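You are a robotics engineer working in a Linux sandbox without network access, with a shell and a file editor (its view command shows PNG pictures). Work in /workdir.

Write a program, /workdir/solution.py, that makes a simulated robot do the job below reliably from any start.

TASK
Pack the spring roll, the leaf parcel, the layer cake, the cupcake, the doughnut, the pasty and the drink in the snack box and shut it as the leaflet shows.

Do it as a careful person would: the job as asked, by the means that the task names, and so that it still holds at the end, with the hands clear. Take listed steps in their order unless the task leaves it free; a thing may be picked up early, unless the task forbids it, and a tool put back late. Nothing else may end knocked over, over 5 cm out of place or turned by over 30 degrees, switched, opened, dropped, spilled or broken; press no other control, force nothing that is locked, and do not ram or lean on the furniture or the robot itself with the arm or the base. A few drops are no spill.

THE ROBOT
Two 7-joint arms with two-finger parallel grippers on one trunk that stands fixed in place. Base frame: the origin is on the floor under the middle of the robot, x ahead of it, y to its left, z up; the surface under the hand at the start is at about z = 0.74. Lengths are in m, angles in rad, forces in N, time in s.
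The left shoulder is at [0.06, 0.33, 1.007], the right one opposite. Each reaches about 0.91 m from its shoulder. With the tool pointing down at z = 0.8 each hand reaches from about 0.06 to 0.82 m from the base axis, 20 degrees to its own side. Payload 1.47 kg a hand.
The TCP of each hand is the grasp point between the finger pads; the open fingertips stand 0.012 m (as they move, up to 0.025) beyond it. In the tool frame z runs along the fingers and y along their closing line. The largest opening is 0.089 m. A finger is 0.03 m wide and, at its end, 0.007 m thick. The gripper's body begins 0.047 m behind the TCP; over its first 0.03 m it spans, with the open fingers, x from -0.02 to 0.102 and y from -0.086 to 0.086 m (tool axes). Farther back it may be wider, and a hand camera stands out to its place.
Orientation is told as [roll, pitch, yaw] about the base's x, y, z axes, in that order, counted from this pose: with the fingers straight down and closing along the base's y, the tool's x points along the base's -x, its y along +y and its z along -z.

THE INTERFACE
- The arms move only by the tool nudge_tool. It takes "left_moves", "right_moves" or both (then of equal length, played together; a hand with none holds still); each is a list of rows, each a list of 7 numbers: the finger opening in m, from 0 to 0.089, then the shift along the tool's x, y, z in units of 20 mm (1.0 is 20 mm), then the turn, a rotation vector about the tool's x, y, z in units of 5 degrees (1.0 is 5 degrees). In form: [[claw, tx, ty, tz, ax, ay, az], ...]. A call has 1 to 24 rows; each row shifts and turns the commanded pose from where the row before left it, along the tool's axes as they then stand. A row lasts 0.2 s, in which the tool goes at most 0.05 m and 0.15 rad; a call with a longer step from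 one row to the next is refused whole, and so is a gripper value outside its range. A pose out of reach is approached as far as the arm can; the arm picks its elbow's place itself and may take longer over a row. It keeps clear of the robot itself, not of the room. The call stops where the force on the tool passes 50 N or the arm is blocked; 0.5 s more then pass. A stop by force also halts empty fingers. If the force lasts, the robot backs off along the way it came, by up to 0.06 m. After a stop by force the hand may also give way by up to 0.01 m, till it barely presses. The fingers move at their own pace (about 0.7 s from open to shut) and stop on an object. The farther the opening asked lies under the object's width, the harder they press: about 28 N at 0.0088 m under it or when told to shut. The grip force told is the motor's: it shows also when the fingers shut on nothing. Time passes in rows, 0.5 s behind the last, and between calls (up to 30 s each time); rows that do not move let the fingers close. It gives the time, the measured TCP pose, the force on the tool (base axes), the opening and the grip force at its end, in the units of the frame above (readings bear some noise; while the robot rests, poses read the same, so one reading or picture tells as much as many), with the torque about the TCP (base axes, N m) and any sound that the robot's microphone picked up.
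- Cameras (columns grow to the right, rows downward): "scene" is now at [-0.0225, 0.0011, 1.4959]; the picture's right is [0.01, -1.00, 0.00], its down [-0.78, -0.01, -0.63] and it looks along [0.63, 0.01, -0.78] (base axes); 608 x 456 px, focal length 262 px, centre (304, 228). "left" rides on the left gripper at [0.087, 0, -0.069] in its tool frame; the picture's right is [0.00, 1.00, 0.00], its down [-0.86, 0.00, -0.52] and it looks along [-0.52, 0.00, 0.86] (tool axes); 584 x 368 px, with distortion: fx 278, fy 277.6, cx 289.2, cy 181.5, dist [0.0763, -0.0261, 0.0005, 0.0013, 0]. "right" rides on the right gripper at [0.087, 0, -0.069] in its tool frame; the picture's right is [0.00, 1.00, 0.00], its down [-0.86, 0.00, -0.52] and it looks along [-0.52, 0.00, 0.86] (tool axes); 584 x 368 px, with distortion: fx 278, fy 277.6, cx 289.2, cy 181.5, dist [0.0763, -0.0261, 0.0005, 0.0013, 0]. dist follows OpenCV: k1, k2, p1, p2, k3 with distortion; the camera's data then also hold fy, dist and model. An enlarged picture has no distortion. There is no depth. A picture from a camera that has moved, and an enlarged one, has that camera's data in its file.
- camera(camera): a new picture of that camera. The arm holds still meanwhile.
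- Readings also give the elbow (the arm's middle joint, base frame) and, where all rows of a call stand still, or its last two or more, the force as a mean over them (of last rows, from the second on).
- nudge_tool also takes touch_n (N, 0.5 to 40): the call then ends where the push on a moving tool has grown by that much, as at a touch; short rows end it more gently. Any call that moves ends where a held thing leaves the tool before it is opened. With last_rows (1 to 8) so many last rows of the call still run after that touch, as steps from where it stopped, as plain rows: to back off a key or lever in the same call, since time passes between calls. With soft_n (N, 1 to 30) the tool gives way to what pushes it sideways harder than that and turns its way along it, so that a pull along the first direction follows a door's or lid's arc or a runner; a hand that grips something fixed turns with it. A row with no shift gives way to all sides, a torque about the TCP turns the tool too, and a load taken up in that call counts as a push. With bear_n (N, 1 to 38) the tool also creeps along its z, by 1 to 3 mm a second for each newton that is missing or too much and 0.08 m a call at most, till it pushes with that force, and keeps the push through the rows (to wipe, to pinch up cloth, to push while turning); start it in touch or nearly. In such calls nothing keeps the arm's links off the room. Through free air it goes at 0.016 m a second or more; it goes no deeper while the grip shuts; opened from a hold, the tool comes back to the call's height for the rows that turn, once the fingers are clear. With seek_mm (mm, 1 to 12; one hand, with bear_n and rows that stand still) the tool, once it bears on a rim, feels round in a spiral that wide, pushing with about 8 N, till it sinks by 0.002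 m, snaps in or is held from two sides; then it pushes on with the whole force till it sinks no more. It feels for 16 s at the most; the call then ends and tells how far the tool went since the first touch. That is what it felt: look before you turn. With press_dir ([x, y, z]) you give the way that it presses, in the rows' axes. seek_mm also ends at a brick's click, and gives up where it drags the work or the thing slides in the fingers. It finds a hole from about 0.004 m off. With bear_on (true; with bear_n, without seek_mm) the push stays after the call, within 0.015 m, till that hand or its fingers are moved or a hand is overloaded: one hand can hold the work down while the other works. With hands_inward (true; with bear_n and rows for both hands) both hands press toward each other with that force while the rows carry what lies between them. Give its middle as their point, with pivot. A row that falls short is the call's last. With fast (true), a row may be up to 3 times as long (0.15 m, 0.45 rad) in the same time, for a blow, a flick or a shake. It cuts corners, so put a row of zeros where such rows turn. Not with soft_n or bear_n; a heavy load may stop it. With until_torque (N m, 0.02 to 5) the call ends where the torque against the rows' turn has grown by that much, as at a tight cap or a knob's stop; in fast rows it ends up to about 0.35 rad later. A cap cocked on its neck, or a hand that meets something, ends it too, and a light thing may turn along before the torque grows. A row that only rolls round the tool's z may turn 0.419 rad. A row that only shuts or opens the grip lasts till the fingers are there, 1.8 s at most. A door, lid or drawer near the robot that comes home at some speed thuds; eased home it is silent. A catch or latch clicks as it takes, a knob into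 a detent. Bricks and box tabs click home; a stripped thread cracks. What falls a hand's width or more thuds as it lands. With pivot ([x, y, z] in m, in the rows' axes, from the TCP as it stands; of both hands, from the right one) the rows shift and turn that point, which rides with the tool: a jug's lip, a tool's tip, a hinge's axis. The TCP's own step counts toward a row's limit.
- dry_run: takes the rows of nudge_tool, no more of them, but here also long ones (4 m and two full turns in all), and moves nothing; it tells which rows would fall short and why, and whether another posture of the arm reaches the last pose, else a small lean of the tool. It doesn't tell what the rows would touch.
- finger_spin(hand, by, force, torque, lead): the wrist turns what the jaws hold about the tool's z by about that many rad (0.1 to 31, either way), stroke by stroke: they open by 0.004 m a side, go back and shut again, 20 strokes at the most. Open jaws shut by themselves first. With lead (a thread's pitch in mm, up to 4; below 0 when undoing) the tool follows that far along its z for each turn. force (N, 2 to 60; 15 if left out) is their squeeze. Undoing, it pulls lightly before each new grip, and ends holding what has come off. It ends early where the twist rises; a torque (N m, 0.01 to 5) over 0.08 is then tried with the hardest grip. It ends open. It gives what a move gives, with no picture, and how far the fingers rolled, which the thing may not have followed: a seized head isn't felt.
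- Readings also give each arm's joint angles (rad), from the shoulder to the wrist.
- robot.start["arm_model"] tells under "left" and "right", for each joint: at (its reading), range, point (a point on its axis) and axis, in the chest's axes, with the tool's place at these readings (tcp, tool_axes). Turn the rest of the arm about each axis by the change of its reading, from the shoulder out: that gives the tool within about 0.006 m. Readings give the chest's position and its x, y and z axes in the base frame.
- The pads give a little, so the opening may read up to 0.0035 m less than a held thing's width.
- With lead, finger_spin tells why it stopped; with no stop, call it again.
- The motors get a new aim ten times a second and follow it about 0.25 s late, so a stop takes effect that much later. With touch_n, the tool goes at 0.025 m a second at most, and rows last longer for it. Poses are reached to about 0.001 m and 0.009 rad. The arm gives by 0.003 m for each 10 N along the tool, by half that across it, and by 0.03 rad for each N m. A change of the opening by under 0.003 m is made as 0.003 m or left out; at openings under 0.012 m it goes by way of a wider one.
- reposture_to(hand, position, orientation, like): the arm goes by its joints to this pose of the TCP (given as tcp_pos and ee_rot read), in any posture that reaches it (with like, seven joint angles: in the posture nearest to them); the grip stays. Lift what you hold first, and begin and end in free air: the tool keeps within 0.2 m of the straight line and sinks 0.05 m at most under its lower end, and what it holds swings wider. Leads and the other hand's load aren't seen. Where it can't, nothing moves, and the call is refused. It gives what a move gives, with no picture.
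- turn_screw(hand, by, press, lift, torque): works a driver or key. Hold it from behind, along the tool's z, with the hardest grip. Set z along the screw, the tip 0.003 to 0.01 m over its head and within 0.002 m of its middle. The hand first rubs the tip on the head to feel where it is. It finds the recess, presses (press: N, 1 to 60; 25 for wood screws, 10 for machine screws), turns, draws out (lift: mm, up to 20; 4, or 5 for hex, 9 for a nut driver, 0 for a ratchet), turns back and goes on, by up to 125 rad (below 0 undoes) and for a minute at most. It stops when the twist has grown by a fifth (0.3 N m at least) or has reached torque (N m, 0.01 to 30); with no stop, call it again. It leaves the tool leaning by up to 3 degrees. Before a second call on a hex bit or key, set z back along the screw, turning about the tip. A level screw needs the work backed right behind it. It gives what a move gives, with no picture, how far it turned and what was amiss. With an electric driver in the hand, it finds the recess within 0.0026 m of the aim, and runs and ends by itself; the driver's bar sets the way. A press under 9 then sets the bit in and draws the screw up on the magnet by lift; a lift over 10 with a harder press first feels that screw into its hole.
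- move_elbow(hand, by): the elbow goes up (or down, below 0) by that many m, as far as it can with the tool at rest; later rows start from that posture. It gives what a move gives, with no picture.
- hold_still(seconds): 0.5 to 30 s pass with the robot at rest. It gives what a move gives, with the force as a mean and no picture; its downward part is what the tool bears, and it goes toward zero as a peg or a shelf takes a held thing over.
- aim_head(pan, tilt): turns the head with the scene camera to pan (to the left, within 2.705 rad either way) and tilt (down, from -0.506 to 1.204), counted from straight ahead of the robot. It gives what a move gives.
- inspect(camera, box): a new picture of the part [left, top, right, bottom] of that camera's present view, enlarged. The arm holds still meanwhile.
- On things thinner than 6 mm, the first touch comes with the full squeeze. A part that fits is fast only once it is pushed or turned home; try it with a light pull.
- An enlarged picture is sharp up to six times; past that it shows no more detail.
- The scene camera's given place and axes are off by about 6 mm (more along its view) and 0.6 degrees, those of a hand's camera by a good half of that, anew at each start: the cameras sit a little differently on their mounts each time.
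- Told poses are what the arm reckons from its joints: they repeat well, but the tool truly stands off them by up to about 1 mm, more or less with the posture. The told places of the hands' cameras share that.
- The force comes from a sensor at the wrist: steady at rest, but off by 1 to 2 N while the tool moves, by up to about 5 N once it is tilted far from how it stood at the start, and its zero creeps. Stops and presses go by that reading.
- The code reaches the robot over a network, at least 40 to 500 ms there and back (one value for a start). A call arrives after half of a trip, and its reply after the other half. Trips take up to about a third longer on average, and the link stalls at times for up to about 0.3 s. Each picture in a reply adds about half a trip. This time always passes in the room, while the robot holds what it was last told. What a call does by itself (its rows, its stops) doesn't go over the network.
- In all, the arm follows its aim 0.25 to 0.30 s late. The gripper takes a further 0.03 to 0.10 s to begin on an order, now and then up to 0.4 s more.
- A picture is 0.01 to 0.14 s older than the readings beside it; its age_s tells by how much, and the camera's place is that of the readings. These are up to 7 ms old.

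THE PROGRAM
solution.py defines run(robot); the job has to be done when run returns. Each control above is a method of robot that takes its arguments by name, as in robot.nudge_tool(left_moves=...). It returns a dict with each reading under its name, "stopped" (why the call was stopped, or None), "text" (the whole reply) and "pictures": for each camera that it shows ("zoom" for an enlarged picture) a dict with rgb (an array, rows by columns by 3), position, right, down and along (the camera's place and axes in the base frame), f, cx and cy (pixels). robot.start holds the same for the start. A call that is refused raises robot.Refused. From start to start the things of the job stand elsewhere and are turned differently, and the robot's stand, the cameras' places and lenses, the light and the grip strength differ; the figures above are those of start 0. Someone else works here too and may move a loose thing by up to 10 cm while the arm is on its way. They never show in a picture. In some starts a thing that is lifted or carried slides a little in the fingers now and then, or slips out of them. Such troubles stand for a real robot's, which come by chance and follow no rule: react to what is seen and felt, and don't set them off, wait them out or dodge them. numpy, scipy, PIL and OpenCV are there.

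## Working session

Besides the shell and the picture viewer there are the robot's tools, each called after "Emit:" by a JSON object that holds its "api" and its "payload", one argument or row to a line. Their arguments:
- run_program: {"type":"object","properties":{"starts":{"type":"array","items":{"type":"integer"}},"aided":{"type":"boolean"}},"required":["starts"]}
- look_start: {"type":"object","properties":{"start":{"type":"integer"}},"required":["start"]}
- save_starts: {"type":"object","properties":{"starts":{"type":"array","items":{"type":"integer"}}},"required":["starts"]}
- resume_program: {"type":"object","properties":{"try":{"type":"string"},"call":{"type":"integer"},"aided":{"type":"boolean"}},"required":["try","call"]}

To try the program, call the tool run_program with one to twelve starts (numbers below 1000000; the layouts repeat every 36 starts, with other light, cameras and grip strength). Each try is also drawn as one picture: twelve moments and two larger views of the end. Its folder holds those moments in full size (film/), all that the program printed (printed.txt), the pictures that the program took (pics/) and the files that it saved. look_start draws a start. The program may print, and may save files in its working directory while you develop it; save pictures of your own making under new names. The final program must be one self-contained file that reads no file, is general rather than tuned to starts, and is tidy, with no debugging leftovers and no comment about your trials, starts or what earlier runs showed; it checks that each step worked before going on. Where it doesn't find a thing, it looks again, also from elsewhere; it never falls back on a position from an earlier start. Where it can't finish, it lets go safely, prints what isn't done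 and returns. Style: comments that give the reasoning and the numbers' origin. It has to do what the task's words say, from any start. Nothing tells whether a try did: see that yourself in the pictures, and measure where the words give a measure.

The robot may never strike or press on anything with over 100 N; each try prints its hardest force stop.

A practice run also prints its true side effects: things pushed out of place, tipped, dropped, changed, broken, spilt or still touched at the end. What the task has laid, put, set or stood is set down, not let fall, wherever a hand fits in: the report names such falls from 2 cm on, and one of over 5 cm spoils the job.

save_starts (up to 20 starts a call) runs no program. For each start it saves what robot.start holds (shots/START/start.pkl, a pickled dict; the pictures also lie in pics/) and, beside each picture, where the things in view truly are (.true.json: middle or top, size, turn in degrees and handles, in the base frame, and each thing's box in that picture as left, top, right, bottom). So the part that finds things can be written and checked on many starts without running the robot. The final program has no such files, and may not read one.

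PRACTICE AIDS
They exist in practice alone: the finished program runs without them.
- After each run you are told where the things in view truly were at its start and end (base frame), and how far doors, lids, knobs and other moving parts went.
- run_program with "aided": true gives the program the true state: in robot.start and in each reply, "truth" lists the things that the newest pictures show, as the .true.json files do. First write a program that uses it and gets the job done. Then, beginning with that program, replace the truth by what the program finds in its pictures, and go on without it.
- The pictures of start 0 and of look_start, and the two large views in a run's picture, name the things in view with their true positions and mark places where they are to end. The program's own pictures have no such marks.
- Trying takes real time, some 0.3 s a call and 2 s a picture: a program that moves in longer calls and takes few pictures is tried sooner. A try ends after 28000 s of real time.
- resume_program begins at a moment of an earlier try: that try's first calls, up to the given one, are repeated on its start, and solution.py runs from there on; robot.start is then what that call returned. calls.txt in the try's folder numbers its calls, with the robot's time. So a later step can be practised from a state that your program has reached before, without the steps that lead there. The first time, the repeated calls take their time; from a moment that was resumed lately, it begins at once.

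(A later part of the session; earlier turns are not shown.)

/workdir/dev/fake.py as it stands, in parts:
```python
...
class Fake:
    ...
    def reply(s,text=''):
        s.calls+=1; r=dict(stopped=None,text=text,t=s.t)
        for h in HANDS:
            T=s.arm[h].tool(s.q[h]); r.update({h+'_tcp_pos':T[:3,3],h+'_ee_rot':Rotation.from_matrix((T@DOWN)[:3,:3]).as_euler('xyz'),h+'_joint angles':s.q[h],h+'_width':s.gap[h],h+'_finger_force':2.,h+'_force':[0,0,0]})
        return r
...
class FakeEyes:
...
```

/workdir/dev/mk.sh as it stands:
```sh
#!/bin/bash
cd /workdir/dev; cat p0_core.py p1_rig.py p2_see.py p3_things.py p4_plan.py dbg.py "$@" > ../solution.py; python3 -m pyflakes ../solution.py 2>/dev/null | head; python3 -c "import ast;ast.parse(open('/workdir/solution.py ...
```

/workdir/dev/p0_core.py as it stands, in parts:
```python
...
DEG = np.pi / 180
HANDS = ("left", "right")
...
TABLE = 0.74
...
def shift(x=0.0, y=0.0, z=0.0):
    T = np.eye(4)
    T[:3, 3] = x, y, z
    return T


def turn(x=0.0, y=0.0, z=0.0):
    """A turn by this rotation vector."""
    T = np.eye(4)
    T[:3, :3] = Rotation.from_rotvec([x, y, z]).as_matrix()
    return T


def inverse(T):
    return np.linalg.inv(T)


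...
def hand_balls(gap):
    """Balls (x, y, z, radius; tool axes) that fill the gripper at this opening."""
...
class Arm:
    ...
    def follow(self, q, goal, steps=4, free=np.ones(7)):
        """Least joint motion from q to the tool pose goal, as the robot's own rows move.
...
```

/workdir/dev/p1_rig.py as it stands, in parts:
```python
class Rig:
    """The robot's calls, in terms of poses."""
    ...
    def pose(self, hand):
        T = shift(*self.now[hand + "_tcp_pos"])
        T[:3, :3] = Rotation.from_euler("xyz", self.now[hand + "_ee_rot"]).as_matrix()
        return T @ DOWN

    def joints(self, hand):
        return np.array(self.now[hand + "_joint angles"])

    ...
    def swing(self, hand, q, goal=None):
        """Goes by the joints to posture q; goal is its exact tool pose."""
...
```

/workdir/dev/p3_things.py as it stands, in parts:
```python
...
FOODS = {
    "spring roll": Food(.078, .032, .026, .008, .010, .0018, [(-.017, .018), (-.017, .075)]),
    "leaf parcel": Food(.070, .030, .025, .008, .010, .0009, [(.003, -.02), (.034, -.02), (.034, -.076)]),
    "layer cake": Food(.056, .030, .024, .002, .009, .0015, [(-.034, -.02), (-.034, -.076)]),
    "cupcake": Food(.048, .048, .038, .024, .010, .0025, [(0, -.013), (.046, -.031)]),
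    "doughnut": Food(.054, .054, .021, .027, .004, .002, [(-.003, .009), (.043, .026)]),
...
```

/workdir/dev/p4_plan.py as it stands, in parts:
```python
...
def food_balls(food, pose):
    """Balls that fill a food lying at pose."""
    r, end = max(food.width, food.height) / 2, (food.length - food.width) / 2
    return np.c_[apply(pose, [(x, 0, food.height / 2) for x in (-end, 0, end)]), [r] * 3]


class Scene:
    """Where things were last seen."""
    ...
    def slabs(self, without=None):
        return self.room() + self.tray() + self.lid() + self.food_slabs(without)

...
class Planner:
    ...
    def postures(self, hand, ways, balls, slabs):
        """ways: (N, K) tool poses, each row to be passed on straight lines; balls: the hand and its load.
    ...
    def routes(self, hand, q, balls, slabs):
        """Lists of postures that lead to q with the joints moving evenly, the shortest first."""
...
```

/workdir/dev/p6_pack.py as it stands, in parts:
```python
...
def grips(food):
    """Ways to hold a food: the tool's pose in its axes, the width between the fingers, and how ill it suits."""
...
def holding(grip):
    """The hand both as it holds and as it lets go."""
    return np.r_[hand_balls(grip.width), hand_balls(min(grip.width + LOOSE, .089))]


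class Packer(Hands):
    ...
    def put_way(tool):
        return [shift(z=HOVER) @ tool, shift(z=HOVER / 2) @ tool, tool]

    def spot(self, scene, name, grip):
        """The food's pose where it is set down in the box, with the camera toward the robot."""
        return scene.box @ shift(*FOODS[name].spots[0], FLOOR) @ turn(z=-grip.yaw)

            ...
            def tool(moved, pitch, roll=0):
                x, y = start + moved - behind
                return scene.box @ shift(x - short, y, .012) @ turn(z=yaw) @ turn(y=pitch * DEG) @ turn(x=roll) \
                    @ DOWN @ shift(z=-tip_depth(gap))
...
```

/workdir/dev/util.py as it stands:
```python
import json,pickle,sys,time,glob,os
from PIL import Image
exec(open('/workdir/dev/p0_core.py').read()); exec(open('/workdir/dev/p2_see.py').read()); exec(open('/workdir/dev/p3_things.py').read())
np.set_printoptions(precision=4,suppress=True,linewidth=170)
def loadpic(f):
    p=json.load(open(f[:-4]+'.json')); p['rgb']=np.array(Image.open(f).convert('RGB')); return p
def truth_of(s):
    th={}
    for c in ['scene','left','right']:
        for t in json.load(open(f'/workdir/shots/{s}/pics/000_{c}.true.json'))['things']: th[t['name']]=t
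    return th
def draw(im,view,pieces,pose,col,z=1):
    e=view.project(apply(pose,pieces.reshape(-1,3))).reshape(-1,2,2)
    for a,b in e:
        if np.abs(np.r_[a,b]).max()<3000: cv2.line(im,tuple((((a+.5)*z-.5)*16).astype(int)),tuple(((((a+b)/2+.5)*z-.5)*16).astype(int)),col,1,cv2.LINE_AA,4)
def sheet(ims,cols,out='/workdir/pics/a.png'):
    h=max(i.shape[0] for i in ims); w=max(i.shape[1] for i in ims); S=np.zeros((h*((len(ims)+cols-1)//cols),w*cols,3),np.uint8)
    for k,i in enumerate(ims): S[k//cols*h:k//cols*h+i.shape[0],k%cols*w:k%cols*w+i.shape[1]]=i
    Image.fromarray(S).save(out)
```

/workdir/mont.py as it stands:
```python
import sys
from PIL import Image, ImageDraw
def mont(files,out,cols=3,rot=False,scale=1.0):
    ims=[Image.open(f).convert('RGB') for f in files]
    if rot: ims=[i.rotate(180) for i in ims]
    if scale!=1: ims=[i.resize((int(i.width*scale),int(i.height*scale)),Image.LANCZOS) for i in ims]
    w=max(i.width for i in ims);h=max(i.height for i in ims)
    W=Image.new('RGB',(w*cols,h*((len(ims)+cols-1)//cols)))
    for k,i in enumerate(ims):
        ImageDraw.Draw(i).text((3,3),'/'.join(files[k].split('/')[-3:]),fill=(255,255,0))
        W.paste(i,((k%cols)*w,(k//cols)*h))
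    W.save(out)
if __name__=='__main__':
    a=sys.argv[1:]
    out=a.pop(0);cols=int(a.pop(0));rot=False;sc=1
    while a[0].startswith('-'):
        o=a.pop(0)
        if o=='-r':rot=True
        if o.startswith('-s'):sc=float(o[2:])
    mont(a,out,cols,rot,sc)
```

Emit:
{"api": "run_program", "payload": {
  "starts": [13,1],
  "aided": true
}}

```text
start 13: the program ran to its end; ended at 289 s after 206 calls; force stops 0; side effects: none; picture: runs/021_start13/film.png
truly, at the start (base frame, m): spring roll middle [0.371, -0.185, 0.753], turned 52.0 degrees; snack box inside top [0.559, -0.04, 0.742], turned -90.0 degrees; leaf parcel middle [0.332, -0.297, 0.752], turned -12.0 degrees; layer cake middle [0.569, -0.237, 0.752], turned -27.0 degrees; cupcake middle [0.602, 0.13, 0.759], turned -55.0 degrees; doughnut middle [0.708, 0.122, 0.751], turned -118.0 degrees; pasty middle [0.51, 0.17, 0.75], turned -20.0 degrees; drink middle [0.748, 0.289, 0.76], turned 67.0 degrees; snack box middle [0.555, -0.04, 0.741], turned -90.0 degrees; snack box tuck flap middle [0.629, -0.04, 0.988], turned to 0.0 degrees (shut 90.0, open 0.0); snack box right lid wing middle [0.629, -0.164, 0.886], turned to 0.0 degrees (shut 90.0, open 0.0); snack box right wall top middle [0.555, -0.144, 0.811], turned to 90.0 degrees (shut 90.0, open 0.0); snack box left lid wing middle [0.628, 0.085, 0.886], turned to 0.0 degrees (shut 90.0, open 0.0); snack box lid middle [0.629, -0.04, 0.883], turned to 0.0 degrees (shut 90.0, open 0.0); snack box right front ear middle [0.515, -0.143, 0.774], turned to 89.6 degrees (shut 90.0, open 0.0); snack box left wall top middle [0.555, 0.064, 0.811], turned to 90.0 degrees (shut 90.0, open 0.0)
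truly, at the end (base frame, m): spring roll middle [0.538, 0.033, 0.755], turned 0.0 degrees; snack box inside top [0.56, -0.042, 0.742], turned -90.0 degrees; leaf parcel middle [0.591, -0.116, 0.754], turned 20.0 degrees; layer cake middle [0.522, -0.119, 0.754], turned 1.0 degrees; cupcake middle [0.599, -0.072, 0.761], turned 124.0 degrees; doughnut middle [0.598, -0.016, 0.753], turned 4.0 degrees; pasty middle [0.53, -0.023, 0.752], turned -180.0 degrees; drink middle [0.529, -0.071, 0.762], turned -15.0 degrees; snack box middle [0.556, -0.042, 0.741], turned -90.0 degrees; short teal divider middle [0.485, 0.455, 0.768], turned -90.0 degrees; long white divider middle [0.525, 0.455, 0.768], turned -90.0 degrees; snack box right wall top middle [0.556, -0.146, 0.811], turned to 89.9 degrees (shut 90.0, open 0.0); snack box right front ear middle [0.516, -0.146, 0.774], turned to 89.6 degrees (shut 90.0, open 0.0); snack box right lid wing middle [0.63, -0.166, 0.886], turned to -0.0 degrees (shut 90.0, open 0.0); divider rack middle [0.525, 0.455, 0.75], turned -90.0 degrees; long white divider middle [0.565, 0.455, 0.768], turned -90.0 degrees
truly, parts that move: snack box tuck flap turns from 90 (shut) to 0 (open) degrees: 0 at the start, 0 to 0 on the way, 0 at the end; snack box right lid wing turns from 90 (shut) to 0 (open) degrees: 0 at the start, 0 to 0 on the way, -0 at the end; snack box right wall top turns from 90 (shut) to 0 (open) degrees: 90 at the start, 89.9 to 90 on the way, 89.9 at the end; snack box left lid wing turns from 90 (shut) to 0 (open) degrees: 0 at the start, 0 to 0 on the way, 0 at the end; snack box lid turns from 90 (shut) to 0 (open) degrees: 0 at the start, 0 to 0 on the way, 0 at the end; snack box right front ear turns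 from 90 (shut) to 0 (open) degrees: 89.6 at the start, 89.6 to 89.6 on the way, 89.6 at the end; snack box left wall top turns from 90 (shut) to 0 (open) degrees: 90 at the start, 89.9 to 90 on the way, 89.9 at the end; snack box right outer wall turns from 90 (shut) to 0 (open) degrees: 89.6 at the start, 89.6 to 89.6 on the way, 89.6 at the end
leaflet [ 0.152 -0.35 ] 9.8 0.32
spring roll right 0.7 0.0 True
   gap 30.2 w 30.4 [1.0];   set [-0.016  0.017] 0 tilt 0 box [0. 0.] 0.0 t 39
   pushed(0) to [-0.016  0.075] [-0.018  0.075] 0 tilt 0 box [0. 0.] 0.0 t 48
leaf parcel right 0.8 0.0 True
   gap 29.1 w 29.6 [0.4, 0.4, 1.2, 0.7];   set [ 0.003 -0.021] 0 tilt 0 box [0. 0.] 0.0 t 71
   pushed(0) to [ 0.034 -0.021] [ 0.033 -0.021] 0 tilt 0 box [0. 0.] 0.0 t 79
   pushed(11) to [ 0.033 -0.076] [ 0.035 -0.072] 24 tilt 0 box [ 0.001 -0.002] 0.0 t 88
layer cake right 1.0 0.0 True
   gap 28.5 w 27.2 [2.3];   set [-0.034 -0.02 ] 0 tilt 0 box [ 0.001 -0.002] 0.0 t 110
   pushed(0) to [-0.034 -0.076] [-0.034 -0.077] 1 tilt 0 box [ 0.001 -0.002] 0.0 t 118
cupcake left 2.5 0.6 False
   gap 45.5 w 45.6 [1.7];   !! t=140 stopped in row 5 (left hand): the held thing left the tool
cupcake left 0.7 0.0 True
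   gap 45.5 w 45.6 [0.4, 0.5, 0.3, 0.3];   gap 44.6 w 45.1 [0.8, 0.8, 0.7, 0.7];   !! t=172 stopped in row 5 (left hand): the held thing left the tool
   set [ 0.    -0.013] 121 tilt 0 box [ 0.001 -0.002] 0.0 t 175
   pushed(1) to [ 0.046 -0.031] [ 0.043 -0.03 ] 124 tilt 0 box [ 0.001 -0.002] 0.0 t 184
doughnut left 0.9 0.0 True
   gap 52.0 w 52.5 [0.4, 0.8, 0.9, 0.1];   !! t=208 stopped in row 1 (left hand): the held thing left the tool
   gap 51.1 w 52.5 [2.9];   set [-0.002  0.009] -1 tilt 0 box [ 0.001 -0.002] 0.0 t 226
   pushed(1) to [0.043 0.026] [0.042 0.026] 4 tilt 0 box [ 0.001 -0.002] 0.0 t 235
pasty left 0.9 0.0 True
   gap 30.6 w 31.2 [2.7];   set [-0.026  0.019] -180 tilt 0 box [ 0.001 -0.002] 0.0 t 259
drink left 0.4 0.0 True
   gap 52.0 w 54.4 [17.2];   set [-0.027 -0.029] -15 tilt 0 box [ 0.001 -0.002] 0.0 t 286

start 1: the program ran to its end; ended at 290 s after 183 calls; force stops 0; side effects: snack doughnut is still touched; picture: runs/021_start1/film.png
truly, at the start (base frame, m): spring roll middle [0.433, -0.181, 0.753], turned 71.0 degrees; snack box inside top [0.559, -0.04, 0.742], turned -90.0 degrees; layer cake middle [0.61, -0.259, 0.752], turned -161.0 degrees; cupcake middle [0.638, 0.123, 0.759], turned 105.0 degrees; pasty middle [0.411, -0.002, 0.75], turned -65.0 degrees; drink middle [0.482, 0.2, 0.76], turned 30.0 degrees; snack box middle [0.555, -0.04, 0.741], turned -90.0 degrees; snack box right lid wing middle [0.629, -0.164, 0.886], turned to 0.0 degrees (shut 90.0, open 0.0); snack box right wall top middle [0.555, -0.144, 0.811], turned to 90.0 degrees (shut 90.0, open 0.0); snack box tuck flap middle [0.629, -0.04, 0.988], turned to 0.0 degrees (shut 90.0, open 0.0); snack box right front ear middle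 [0.515, -0.143, 0.774], turned to 89.6 degrees (shut 90.0, open 0.0); snack box right outer wall middle [0.555, -0.146, 0.776], turned to 89.6 degrees (shut 90.0, open 0.0); snack box right inner wall middle [0.555, -0.141, 0.776], turned to 90.0 degrees (shut 90.0, open 0.0); snack box lid middle [0.629, -0.04, 0.883], turned to 0.0 degrees (shut 90.0, open 0.0); snack box left lid wing middle [0.628, 0.085, 0.886], turned to 0.0 degrees (shut 90.0, open 0.0); snack box left wall top middle [0.555, 0.064, 0.811], turned to 90.0 degrees (shut 90.0, open 0.0)
truly, at the end (base frame, m): spring roll middle [0.418, 0.11, 0.755], turned 1.0 degrees; snack box inside top [0.44, 0.035, 0.742], turned -90.0 degrees; leaf parcel middle [0.47, -0.04, 0.754], turned 19.0 degrees; layer cake middle [0.402, -0.041, 0.754], turned 180.0 degrees; cupcake middle [0.479, 0.004, 0.761], turned -129.0 degrees; doughnut middle [0.329, 0.321, 1.0], turned -59.0 degrees; pasty middle [0.371, 0.25, 0.75], turned -30.0 degrees; drink middle [0.482, 0.2, 0.76], turned 30.0 degrees; snack box middle [0.436, 0.035, 0.741], turned -90.0 degrees; snack box left lid wing middle [0.51, 0.159, 0.886], turned to -0.0 degrees (shut 90.0, open 0.0); snack box left wall top middle [0.436, 0.139, 0.811], turned to 89.9 degrees (shut 90.0, open 0.0); snack box right lid wing middle [0.509, -0.09, 0.886], turned to 0.0 degrees (shut 90.0, open 0.0); snack box left inner wall middle [0.436, 0.136, 0.776], turned to 89.9 degrees (shut 90.0, open 0.0); short teal divider middle [0.485, 0.455, 0.768], turned -90.0 degrees; snack box tuck flap middle [0.509, 0.035, 0.988], turned to -0.0 degrees (shut 90.0, open 0.0); snack box right wall top middle [0.435, -0.069, 0.811], turned to 90.2 degrees (shut 90.0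, open 0.0)
truly, parts that move: snack box right lid wing turns from 90 (shut) to 0 (open) degrees: 0 at the start, 0 to 0 on the way, 0 at the end; snack box right wall top turns from 90 (shut) to 0 (open) degrees: 90 at the start, 90 to 90.2 on the way, 90.2 at the end; snack box tuck flap turns from 90 (shut) to 0 (open) degrees: 0 at the start, 0 to 0 on the way, -0 at the end; snack box right front ear turns from 90 (shut) to 0 (open) degrees: 89.6 at the start, 89.6 to 89.7 on the way, 89.6 at the end; snack box right outer wall turns from 90 (shut) to 0 (open) degrees: 89.6 at the start, 89.6 to 90 on the way, 89.7 at the end; snack box right inner wall turns from 90 (shut) to 0 (open) degrees: 90 at the start, 90 to 90.2 on the way, 90.1 at the end; snack box lid turns from 90 (shut) to 0 (open) degrees: 0 at the start, 0 to 0 on the way, 0 at the end; snack box left lid wing turns from 90 (shut) to 0 (open) degrees: 0 at the start, 0 to 0 on the way, -0 at the end
leaflet [ 0.211 -0.378] -0.7 0.32
spring roll right 0.7 0.0 True
   gap 30.2 w 30.4 [0.6, 1.5, 0.8, 1.0];   set [-0.016  0.018] 0 tilt 0 box [0. 0.] 0.0 t 49
   pushed(0) to [-0.016  0.075] [-0.018  0.075] 2 tilt 0 box [0. 0.] 0.0 t 58
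leaf parcel room [-0.08  0.08] ['pasty']
   gap 30.6 w 31.2 [0.0, 2.8, 2.9, 2.4];   !! t=78 stopped in row 1 (left hand): the held thing left the tool
leaf parcel room [-0.12  0.08] []
  wall 0.0068 22.5
  box off [-0.001 -0.001] 0.0
leaf parcel right 0.7 0.0 True
   gap 29.1 w 29.7 [1.7];   set [ 0.003 -0.02 ] 0 tilt 0 box [-0.121  0.079] 0.0 t 140
   pushed(0) to [ 0.034 -0.02 ] [ 0.033 -0.02 ] 0 tilt 0 box [-0.121  0.079] 0.0 t 149
   pushed(11) to [ 0.033 -0.076] [ 0.034 -0.071] 28 tilt 0 box [-0.119  0.075] 0.0 t 159
layer cake right 0.7 0.0 True
   gap 28.5 w 28.8 [0.6, 1.5, 1.0, 1.0];  in hand [ 0.    -0.     0.005] 0 1.4
   set [-0.034 -0.02 ] 180 tilt 0 box [-0.119  0.075] 0.0 t 200
   pushed(0) to [-0.034 -0.076] [-0.034 -0.076] 180 tilt 0 box [-0.119  0.075] 0.0 t 209
cupcake left 0.8 0.2 True
   gap 45.5 w 45.5 [1.1];   !! t=232 stopped (left hand): the held thing left the tool
  in hand [ 0.0023 -0.      0.0016] 0 0.6
   set [-0.001 -0.014] -124 tilt 0 box [-0.119  0.075] 0.0 t 247
   pushed(1) to [ 0.046 -0.031] [ 0.043 -0.031] -129 tilt 0 box [-0.119  0.075] 0.0 t 256
doughnut left 1.2 0.2 True
   gap 52.0 w 52.4 [0.7, 1.3, 0.6, 0.7];   !! refused reposture_to it found no way there; nothing moved
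   !! refused reposture_to it found no way there; nothing moved
   !! refused reposture_to it found no way there; nothing moved
   !! refused reposture_to it found no way there; nothing moved
   !! refused reposture_to it found no way there; nothing moved
   !! refused reposture_to it found no way there; nothing moved
   !! refused reposture_to it found no way there; nothing moved
   !! refused reposture_to it found no way there; nothing moved
   !! refused reposture_to it found no way there; nothing moved
   !! refused reposture_to it found no way there; nothing moved
   !! refused reposture_to it found no way there; nothing moved
   !! refused reposture_to it found no way there; nothing moved
STUCK nowhere to put doughnut
```

```bash
cd /workdir/runs/021_start1; tail -22 calls.txt | cut -c1-330; python3 -c "
import pickle
L=pickle.load(open('log.pkl','rb')); n=L[-1]['now']; print(L[-1]['tag'],n['left_joint angles'],n['left_tcp_pos'],n['left_ee_rot'],n['right_joint angles'],n['right_tcp_pos'])"; cd ../021_start13; python3 -c "
import pickle,glob
L=pickle.load(open('log.pkl','rb')); F=sorted(f for f in glob.glob('pics/*.png') if '000_' not in f); print([(f[5:-4],l['tag']) for f,l in zip(F,L)])"
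```

```text
150 248.5 s reposture_to
151 250.2 s nudge_tool
152 252.0 s nudge_tool
153 254.3 s nudge_tool
154 256.1 s nudge_tool
155 256.3 s camera
156 258.3 s nudge_tool
157 263.8 s reposture_to
158 265.7 s reposture_to
159 269.2 s reposture_to
160 269.4 s camera
161 271.7 s nudge_tool
162 271.9 s camera
163 273.4 s nudge_tool
164 274.9 s nudge_tool
165 276.1 s hold_still
166 277.4 s hold_still
167 278.6 s hold_still
168 280.0 s nudge_tool
169 280.2 s camera
170 287.3 s reposture_to
171 290.4 s reposture_to
held doughnut [0.124, 1.176, 0.616, 0.822, -0.45, 1.161, 2.276] [0.7264, 0.0289, 0.8077] [-0.001, -0.177, -1.4] [0.052, -0.731, -0.009, 2.506, -0.007, 1.365, -2.311] [0.3307, -0.3194, 1.0196]
[('002_right', 'survey'), ('005_left', 'survey'), ('006_scene', 'survey'), ('011_right', 'pre spring roll'), ('013_right', 'at spring roll'), ('018_right', 'held spring roll'), ('022_right', 'over spring roll'), ('028_right', 'put spring roll'), ('035_right', 'pushed spring roll'), ('039_right', 'pre leaf parcel'), ('041_right', 'at leaf parcel'), ('050_right', 'held leaf parcel'), ('052_right', 'over leaf parcel'), ('058_right', 'put leaf parcel'), ('066_right', 'pushed leaf parcel'), ('073_right', 'pushed leaf parcel'), ('078_right', 'pre layer cake'), ('080_right', 'at layer cake'), ('085_right', 'held layer cake'), ('090_right', 'over layer cake'), ('096_right', 'put layer cake'), ('103_right', 'pushed layer cake'), ('109_left', 'pre cupcake'), ('111_left', 'at cupcake'), ('115_left', 'held cupcake'), ('118_left', 'over cupcake'), ('125_left', 'put cupcake'), ('128_left', 'pre cupcake'), ('130_left', 'at cupcake'), ('144_left', 'held cupcake'), ('147_left', 'over cupcake'), ('154_left', 'put cupcake'), ('161_left', 'pushed cupcake'), ('167_left', 'pre doughnut'), ('169_left',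 'at doughnut'), ('180_left', 'held doughnut'), ('185_left', 'over doughnut'), ('190_left', 'put doughnut'), ('197_left', 'pushed doughnut'), ('201_left', 'pre pasty'), ('204_left', 'at pasty'), ('208_left', 'held pasty'), ('211_left', 'over pasty'), ('217_left', 'put pasty'), ('222_left', 'pre drink'), ('224_left', 'at drink'), ('229_left', 'held drink'), ('233_left', 'over drink'), ('239_left', 'put drink')]
```

```bash
cd /workdir/dev; cat > t7.py <<'E'
from fake import *
L=pickle.load(open('/workdir/runs/021_start1/log.pkl','rb'))[-1]; box,leaf,_=pickle.load(open('/workdir/runs/021_start1/scene.pkl','rb'))
R=Fake(1)
for h in HANDS: R.q[h]=np.array(L['now'][h+'_joint angles']); R.gap[h]=L['gap'][h]
R.start.update(R.reply()); rig=Rig(R); sc=Scene(box); sc.leaflet=leaf; T=L['truth']; sc.box=shift(*T['snack box']['centre'][:2],TABLE)
for n in FOODS: sc.foods[n]=shift(*T[n]['centre'][:2],TABLE)@turn(z=T[n]['yaw']*DEG)
P=Packer(rig,FakeEyes(sc)); g=[g for g in grips(FOODS['doughnut']) if abs(g.cost-.2)<.01][0]
gs=[g for g in grips(FOODS['doughnut']) if abs(g.cost-.2)<.01]; g=min(gs,key=lambda g:np.abs((sc.foods['doughnut']@g.pose-rig.pose('left'))[:3,:3]).sum())
ways=np.array([P.put_way(P.spot(sc,'doughnut',g)@g.pose)]); q,c=P.plan.postures('left',ways,holding(g),sc.slabs('doughnut')); print(q,c)
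arm=rig.arm['left']; q0=rig.joints('left')
for r in islice(P.plan.routes('left',q[0],np.r_[hand_balls(.052),food_balls(FOODS['doughnut'],inverse(g.pose))],sc.slabs('doughnut')),13):
    X=arm.tool(np.linspace(q0,r[0],30))[:,:3,3]; d=X[-1]-X[0]; s=np.clip((X-X[0])@d/(d@d),0,1); dev=np.linalg.norm(X-X[0]-s[:,None]*d,axis=1).max()
    print(len(r),r[0].round(2),X[-1].round(2),'dev %.3f sink %.3f'%(dev,min(X[0,2],X[-1,2])-X[:,2].min()))
E
python3 t7.py; cd /workdir/runs/021_start13/pics; python3 /workdir/mont.py /workdir/pics/a.png 3 -s0.8 011_right.png 013_right.png 018_right.png 022_right.png 028_right.png 073_right.png 167_left.png 233_left.png 239_left.png
```

```text
[[ 0.6908  0.0582  0.      2.3303 -0.1898  0.6265 -2.3038]] [2.0815]
3 [ 0.76  0.84  0.34  0.82 -0.35  1.44  0.16] [ 0.5  -0.2   0.98] dev 0.025 sink 0.000
3 [ 0.76  0.84  0.34  0.82 -0.35  1.44  0.16] [ 0.5  -0.2   0.98] dev 0.025 sink 0.000
3 [ 0.57  0.52  0.4   1.1  -0.29  1.48  0.07] [ 0.5  -0.11  1.07] dev 0.030 sink 0.000
3 [ 0.57  0.52  0.4   1.1  -0.29  1.48  0.07] [ 0.5  -0.11  1.07] dev 0.030 sink 0.000
3 [ 0.57  0.52  0.4   1.1  -0.29  1.48  0.07] [ 0.5  -0.11  1.07] dev 0.030 sink 0.000
3 [ 0.57  0.52  0.4   1.1  -0.29  1.48  0.07] [ 0.5  -0.11  1.07] dev 0.030 sink 0.000
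3 [ 0.43  0.53  0.38  1.07 -0.27  1.47 -0.1 ] [ 0.57 -0.04  1.07] dev 0.021 sink 0.000
3 [ 0.57  0.52  0.4   1.1  -0.29  1.48  0.07] [ 0.5  -0.11  1.07] dev 0.030 sink 0.000
3 [ 0.43  0.53  0.38  1.07 -0.27  1.47 -0.1 ] [ 0.57 -0.04  1.07] dev 0.021 sink 0.000
3 [ 0.57  0.52  0.4   1.1  -0.29  1.48  0.07] [ 0.5  -0.11  1.07] dev 0.030 sink 0.000
3 [ 0.43  0.53  0.38  1.07 -0.27  1.47 -0.1 ] [ 0.57 -0.04  1.07] dev 0.021 sink 0.000
3 [ 0.57  0.52  0.4   1.1  -0.29  1.48  0.07] [ 0.5  -0.11  1.07] dev 0.030 sink 0.000
3 [ 0.26  0.35  0.39  1.35 -0.2   1.37 -0.21] [0.57 0.03 1.07] dev 0.028 sink 0.000
```

View /workdir/pics/a.png

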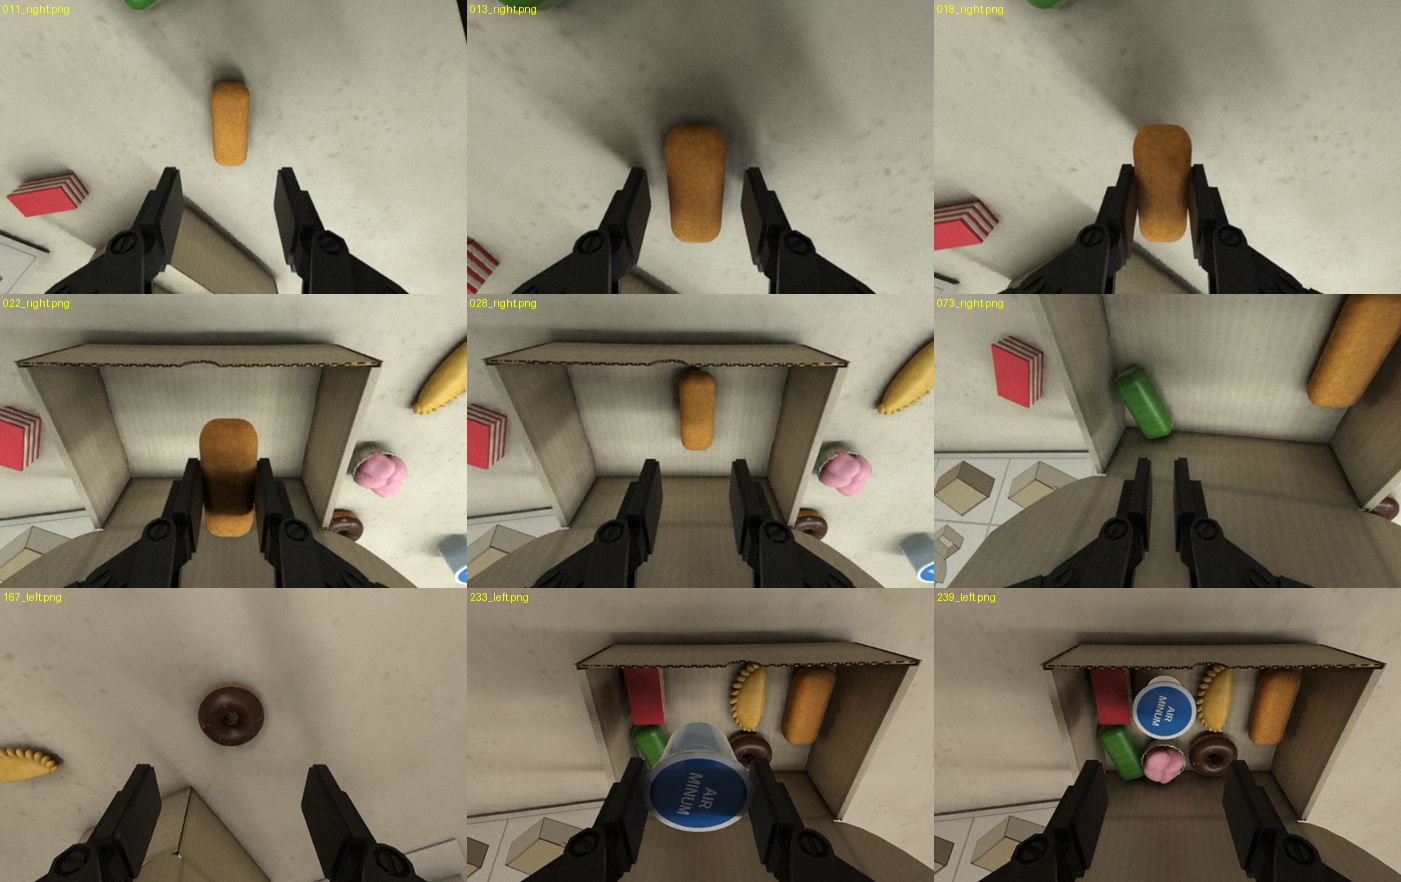

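```bash
cd /workdir/dev; cat > e9.py <<'E'

def run(robot):
    rig=Rig(robot); rig.gap['left']=.052; q0=rig.joints('left'); T0=rig.pose('left'); arm=rig.arm['left']
    Rig.call=_call
    a=np.array([.43,.53,.38,1.07,-.27,1.47,-.1]); b=np.array([.57,.52,.4,1.1,-.29,1.48,.07]); c=np.array([.26,.35,.39,1.35,-.2,1.37,-.21])
    def t(tag,q):
        t0=rig.now['t']; ok=rig.swing('left',q); T=arm.tool(q)
        print(tag,q.round(2),T[:3,3].round(2),'tilt %.0f'%(np.arccos(-T[2,2])/DEG),ok,(np.abs(rig.joints('left')-q).max().round(3),round(rig.now['t']-t0,1)) if ok else '')
        if ok: print('   back',rig.swing('left',q0,T0))
    t('a',a); t('b',b); t('c',c)
    t('a q7',np.r_[a[:6],q0[6]]); t('only q7',np.r_[q0[:6],1.5]); t('half a',(a+q0)/2)
    up=arm.follow(q0,shift(z=.15)@T0,8)[0]; t('up',up); t('up q7',np.r_[up[:6],-.1])
E
./mk.sh e9.py
```

```text
(no output)
```

Emit:
{"api": "resume_program", "payload": {
  "try": "021_start1",
  "call": 169,
  "aided": true
}}

```text
start 1: the program ran to its end; ended at 296 s after 12 calls; force stops 0; side effects: snack doughnut is still touched; picture: runs/022_start1/film.png
truly, at the start (base frame, m): spring roll middle [0.433, -0.181, 0.753], turned 71.0 degrees; snack box inside top [0.559, -0.04, 0.742], turned -90.0 degrees; layer cake middle [0.61, -0.259, 0.752], turned -161.0 degrees; cupcake middle [0.638, 0.123, 0.759], turned 105.0 degrees; pasty middle [0.411, -0.002, 0.75], turned -65.0 degrees; drink middle [0.482, 0.2, 0.76], turned 30.0 degrees; snack box middle [0.555, -0.04, 0.741], turned -90.0 degrees; snack box right lid wing middle [0.629, -0.164, 0.886], turned to 0.0 degrees (shut 90.0, open 0.0); snack box right wall top middle [0.555, -0.144, 0.811], turned to 90.0 degrees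 (shut 90.0, open 0.0); snack box tuck flap middle [0.629, -0.04, 0.988], turned to 0.0 degrees (shut 90.0, open 0.0); snack box right front ear middle [0.515, -0.143, 0.774], turned to 89.6 degrees (shut 90.0, open 0.0); snack box right outer wall middle [0.555, -0.146, 0.776], turned to 89.6 degrees (shut 90.0, open 0.0); snack box right inner wall middle [0.555, -0.141, 0.776], turned to 90.0 degrees (shut 90.0, open 0.0); snack box lid middle [0.629, -0.04, 0.883], turned to 0.0 degrees (shut 90.0, open 0.0); snack box left lid wing middle [0.628, 0.085, 0.886], turned to 0.0 degrees (shut 90.0, open 0.0); snack box left wall top middle [0.555, 0.064, 0.811], turned to 90.0 degrees (shut 90.0, open 0.0)
truly, at the end (base frame, m): spring roll middle [0.418, 0.11, 0.755], turned 1.0 degrees; snack box inside top [0.44, 0.035, 0.742], turned -90.0 degrees; leaf parcel middle [0.47, -0.04, 0.754], turned 19.0 degrees; layer cake middle [0.402, -0.041, 0.754], turned 180.0 degrees; cupcake middle [0.479, 0.004, 0.761], turned -129.0 degrees; doughnut middle [0.727, 0.026, 0.79], turned -49.0 degrees; pasty middle [0.371, 0.25, 0.75], turned -30.0 degrees; drink middle [0.482, 0.2, 0.76], turned 30.0 degrees; snack box middle [0.436, 0.035, 0.741], turned -90.0 degrees; snack box back wall middle [0.509, 0.035, 0.776], turned to 90.0 degrees (shut 90.0, open 0.0); snack box lid middle [0.509, 0.035, 0.883], turned to 0.0 degrees (shut 90.0, open 0.0); snack box right lid wing middle [0.509, -0.09, 0.886], turned to 0.0 degrees (shut 90.0, open 0.0); snack box left lid wing middle [0.51, 0.159, 0.886], turned to -0.0 degrees (shut 90.0, open 0.0); snack box tuck flap middle [0.509, 0.035, 0.988], turned to -0.0 degrees (shut 90.0, open 0.0); snack box right wall top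 middle [0.435, -0.069, 0.811], turned to 90.2 degrees (shut 90.0, open 0.0); snack box right inner wall middle [0.435, -0.066, 0.776], turned to 90.1 degrees (shut 90.0, open 0.0)
truly, parts that move: snack box right lid wing turns from 90 (shut) to 0 (open) degrees: 0 at the start, 0 to 0 on the way, 0 at the end; snack box right wall top turns from 90 (shut) to 0 (open) degrees: 90 at the start, 90 to 90.2 on the way, 90.2 at the end; snack box tuck flap turns from 90 (shut) to 0 (open) degrees: 0 at the start, 0 to 0 on the way, -0 at the end; snack box right front ear turns from 90 (shut) to 0 (open) degrees: 89.6 at the start, 89.6 to 89.7 on the way, 89.6 at the end; snack box right outer wall turns from 90 (shut) to 0 (open) degrees: 89.6 at the start, 89.6 to 90 on the way, 89.7 at the end; snack box right inner wall turns from 90 (shut) to 0 (open) degrees: 90 at the start, 90 to 90.2 on the way, 90.1 at the end; snack box lid turns from 90 (shut) to 0 (open) degrees: 0 at the start, 0 to 0 on the way, 0 at the end; snack box left lid wing turns from 90 (shut) to 0 (open) degrees: 0 at the start, 0 to 0 on the way, -0 at the end
a [ 0.43  0.53  0.38  1.07 -0.27  1.47 -0.1 ] [ 0.57 -0.05  1.08] tilt 8 False 
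b [ 0.57  0.52  0.4   1.1  -0.29  1.48  0.07] [ 0.5  -0.12  1.07] tilt 7 False 
c [ 0.26  0.35  0.39  1.35 -0.2   1.37 -0.21] [0.57 0.03 1.07] tilt 7 False 
a q7 [ 0.43  0.53  0.38  1.07 -0.27  1.47  2.27] [ 0.57 -0.05  1.08] tilt 8 True (np.float64(0.02), 2.6)
   back True
only q7 [ 0.13  1.18  0.62  0.82 -0.45  1.16  1.5 ] [0.73 0.03 0.81] tilt 10 True (np.float64(0.009), 1.8)
   back True
half a [ 0.28  0.85  0.5   0.94 -0.36  1.32  1.09] [ 0.66 -0.03  0.95] tilt 6 True (np.float64(0.03), 2.3)
   back True
up [ 0.27  1.11  0.48  0.44 -0.3   1.54  2.22] [0.72 0.03 0.95] tilt 10 True (np.float64(0.09), 1.4)
   back True
up q7 [ 0.27  1.11  0.48  0.44 -0.3   1.54 -0.1 ] [0.72 0.03 0.95] tilt 10 False
```

```bash
cd /workdir/dev; cat > e9.py <<'E'

def run(robot):
    rig=Rig(robot); rig.gap['left']=.052; q0=rig.joints('left'); T0=rig.pose('left'); arm=rig.arm['left']
    Rig.call=_call
    c=np.array([.26,.35,.39,1.35,-.2,1.37,2.2])
    def t(q7):
        a=rig.joints('left')[6]; ok=rig.swing('left',np.r_[c[:6],q7]); print('%.1f>%.1f %s %.2f;'%(a,q7,ok,np.abs(rig.joints('left')-np.r_[c[:6],q7]).max()),end=' ')
    for q7 in(2.2,.7,2.2,.4,2.2,.1,2.2,-.2,2.2,1,.3,0,-.3,-1,-2,-2.8,-1,-2.8,-.5,-2.8,1,-2.8,2.8): t(q7)
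    print('\nright, empty'); arm=rig.arm['right']; c=rig.joints('right')
    for q7 in(-2.8,-.5,-2.8,0,-2.8,1,-2.8,2.8):
        a=rig.joints('right')[6]; ok=rig.swing('right',np.r_[c[:6],q7]); print('%.1f>%.1f %s %.2f;'%(a,q7,ok,np.abs(rig.joints('right')-np.r_[c[:6],q7]).max()),end=' ')
E
./mk.sh e9.py
```

```text
(no output)
```

Emit:
{"api": "resume_program", "payload": {
  "try": "021_start1",
  "call": 169
}}

```text
start 1: the program ran to its end; ended at 386 s after 31 calls; force stops 0; side effects: snack doughnut was dropped, not set down; doughnut was let fall 27 cm into its place; picture: runs/023_start1/film.png
truly, at the start (base frame, m): spring roll middle [0.433, -0.181, 0.753], turned 71.0 degrees; snack box inside top [0.559, -0.04, 0.742], turned -90.0 degrees; layer cake middle [0.61, -0.259, 0.752], turned -161.0 degrees; cupcake middle [0.638, 0.123, 0.759], turned 105.0 degrees; pasty middle [0.411, -0.002, 0.75], turned -65.0 degrees; drink middle [0.482, 0.2, 0.76], turned 30.0 degrees; snack box middle [0.555, -0.04, 0.741], turned -90.0 degrees; snack box right lid wing middle [0.629, -0.164, 0.886], turned to 0.0 degrees (shut 90.0, open 0.0); snack box right wall top middle [0.555, -0.144, 0.811], turned to 90.0 degrees (shut 90.0, open 0.0); snack box tuck flap middle [0.629, -0.04, 0.988], turned to 0.0 degrees (shut 90.0, open 0.0); snack box right front ear middle [0.515, -0.143, 0.774], turned to 89.6 degrees (shut 90.0, open 0.0); snack box right outer wall middle [0.555, -0.146, 0.776], turned to 89.6 degrees (shut 90.0, open 0.0); snack box right inner wall middle [0.555, -0.141, 0.776], turned to 90.0 degrees (shut 90.0, open 0.0); snack box lid middle [0.629, -0.04, 0.883], turned to 0.0 degrees (shut 90.0, open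 0.0); snack box left lid wing middle [0.628, 0.085, 0.886], turned to 0.0 degrees (shut 90.0, open 0.0); snack box left wall top middle [0.555, 0.064, 0.811], turned to 90.0 degrees (shut 90.0, open 0.0)
truly, at the end (base frame, m): spring roll middle [0.418, 0.11, 0.755], turned 1.0 degrees; snack box inside top [0.439, 0.035, 0.742], turned -90.0 degrees; leaf parcel middle [0.469, -0.04, 0.754], turned 19.0 degrees; layer cake middle [0.401, -0.041, 0.754], turned 180.0 degrees; cupcake middle [0.478, 0.004, 0.761], turned -129.0 degrees; doughnut middle [0.502, -0.167, 0.751], turned 2.0 degrees; pasty middle [0.371, 0.25, 0.75], turned -30.0 degrees; drink middle [0.482, 0.2, 0.76], turned 30.0 degrees; snack box middle [0.435, 0.035, 0.741], turned -90.0 degrees; snack box tuck flap middle [0.508, 0.034, 0.988], turned to -0.0 degrees (shut 90.0, open 0.0); snack box lid middle [0.508, 0.034, 0.883], turned to -0.2 degrees (shut 90.0, open 0.0); snack box right lid wing middle [0.507, -0.09, 0.886], turned to 0.0 degrees (shut 90.0, open 0.0); snack box left lid wing middle [0.509, 0.159, 0.886], turned to -0.0 degrees (shut 90.0, open 0.0); snack box back wall middle [0.508, 0.034, 0.776], turned to 90.1 degrees (shut 90.0, open 0.0); snack box right wall top middle [0.434, -0.069, 0.811], turned to 90.2 degrees (shut 90.0, open 0.0); snack box left wall top middle [0.436, 0.139, 0.811], turned to 89.9 degrees (shut 90.0, open 0.0)
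truly, parts that move: snack box right lid wing turns from 90 (shut) to 0 (open) degrees: 0 at the start, 0 to 0 on the way, 0 at the end; snack box right wall top turns from 90 (shut) to 0 (open) degrees: 90 at the start, 90 to 90.2 on the way, 90.2 at the end; snack box tuck flap turns from 90 (shut) to 0 (open) degrees: 0 at the start, 0 to 0 on the way, -0 at the end; snack box right front ear turns from 90 (shut) to 0 (open) degrees: 89.6 at the start, 89.6 to 89.6 on the way, 89.6 at the end; snack box right outer wall turns from 90 (shut) to 0 (open) degrees: 89.6 at the start, 89.6 to 89.6 on the way, 89.6 at the end; snack box right inner wall turns from 90 (shut) to 0 (open) degrees: 90 at the start, 90 to 90.1 on the way, 90.1 at the end; snack box lid turns from 90 (shut) to 0 (open) degrees: 0 at the start, -0.2 to 0 on the way, -0.2 at the end; snack box left lid wing turns from 90 (shut) to 0 (open) degrees: 0 at the start, 0 to 0 on the way, -0 at the end
2.3>2.2 True 0.02; 2.2>0.7 True 0.02; 0.7>2.2 True 0.08; 2.2>0.4 True 0.03; 0.4>2.2 True 0.05; 2.2>0.1 True 0.00; 0.1>2.2 True 0.05; 2.2>-0.2 True 0.04; -0.2>2.2 True 0.04; 2.2>1.0 True 0.01; 1.0>0.3 True 0.02; 0.3>0.0 True 0.00; 0.0>-0.3 True 0.04; -0.3>-1.0 True 0.04; -1.0>-2.0 True 0.02; -2.0>-2.8 True 0.05; -2.8>-1.0 True 0.02; -1.0>-2.8 True 0.04; -2.8>-0.5 True 0.01; -0.5>-2.8 True 0.02; -2.8>1.0 True 0.00; 1.0>-2.8 True 0.03; -2.8>2.8 True 0.02; 
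right, empty
-2.3>-2.8 True 0.05; -2.8>-0.5 True 0.01; -0.5>-2.8 True 0.04; -2.8>0.0 True 0.01; -0.0>-2.8 True 0.04; -2.8>1.0 True 0.02; 1.0>-2.8 True 0.05; -2.8>2.8 True 0.00;
```

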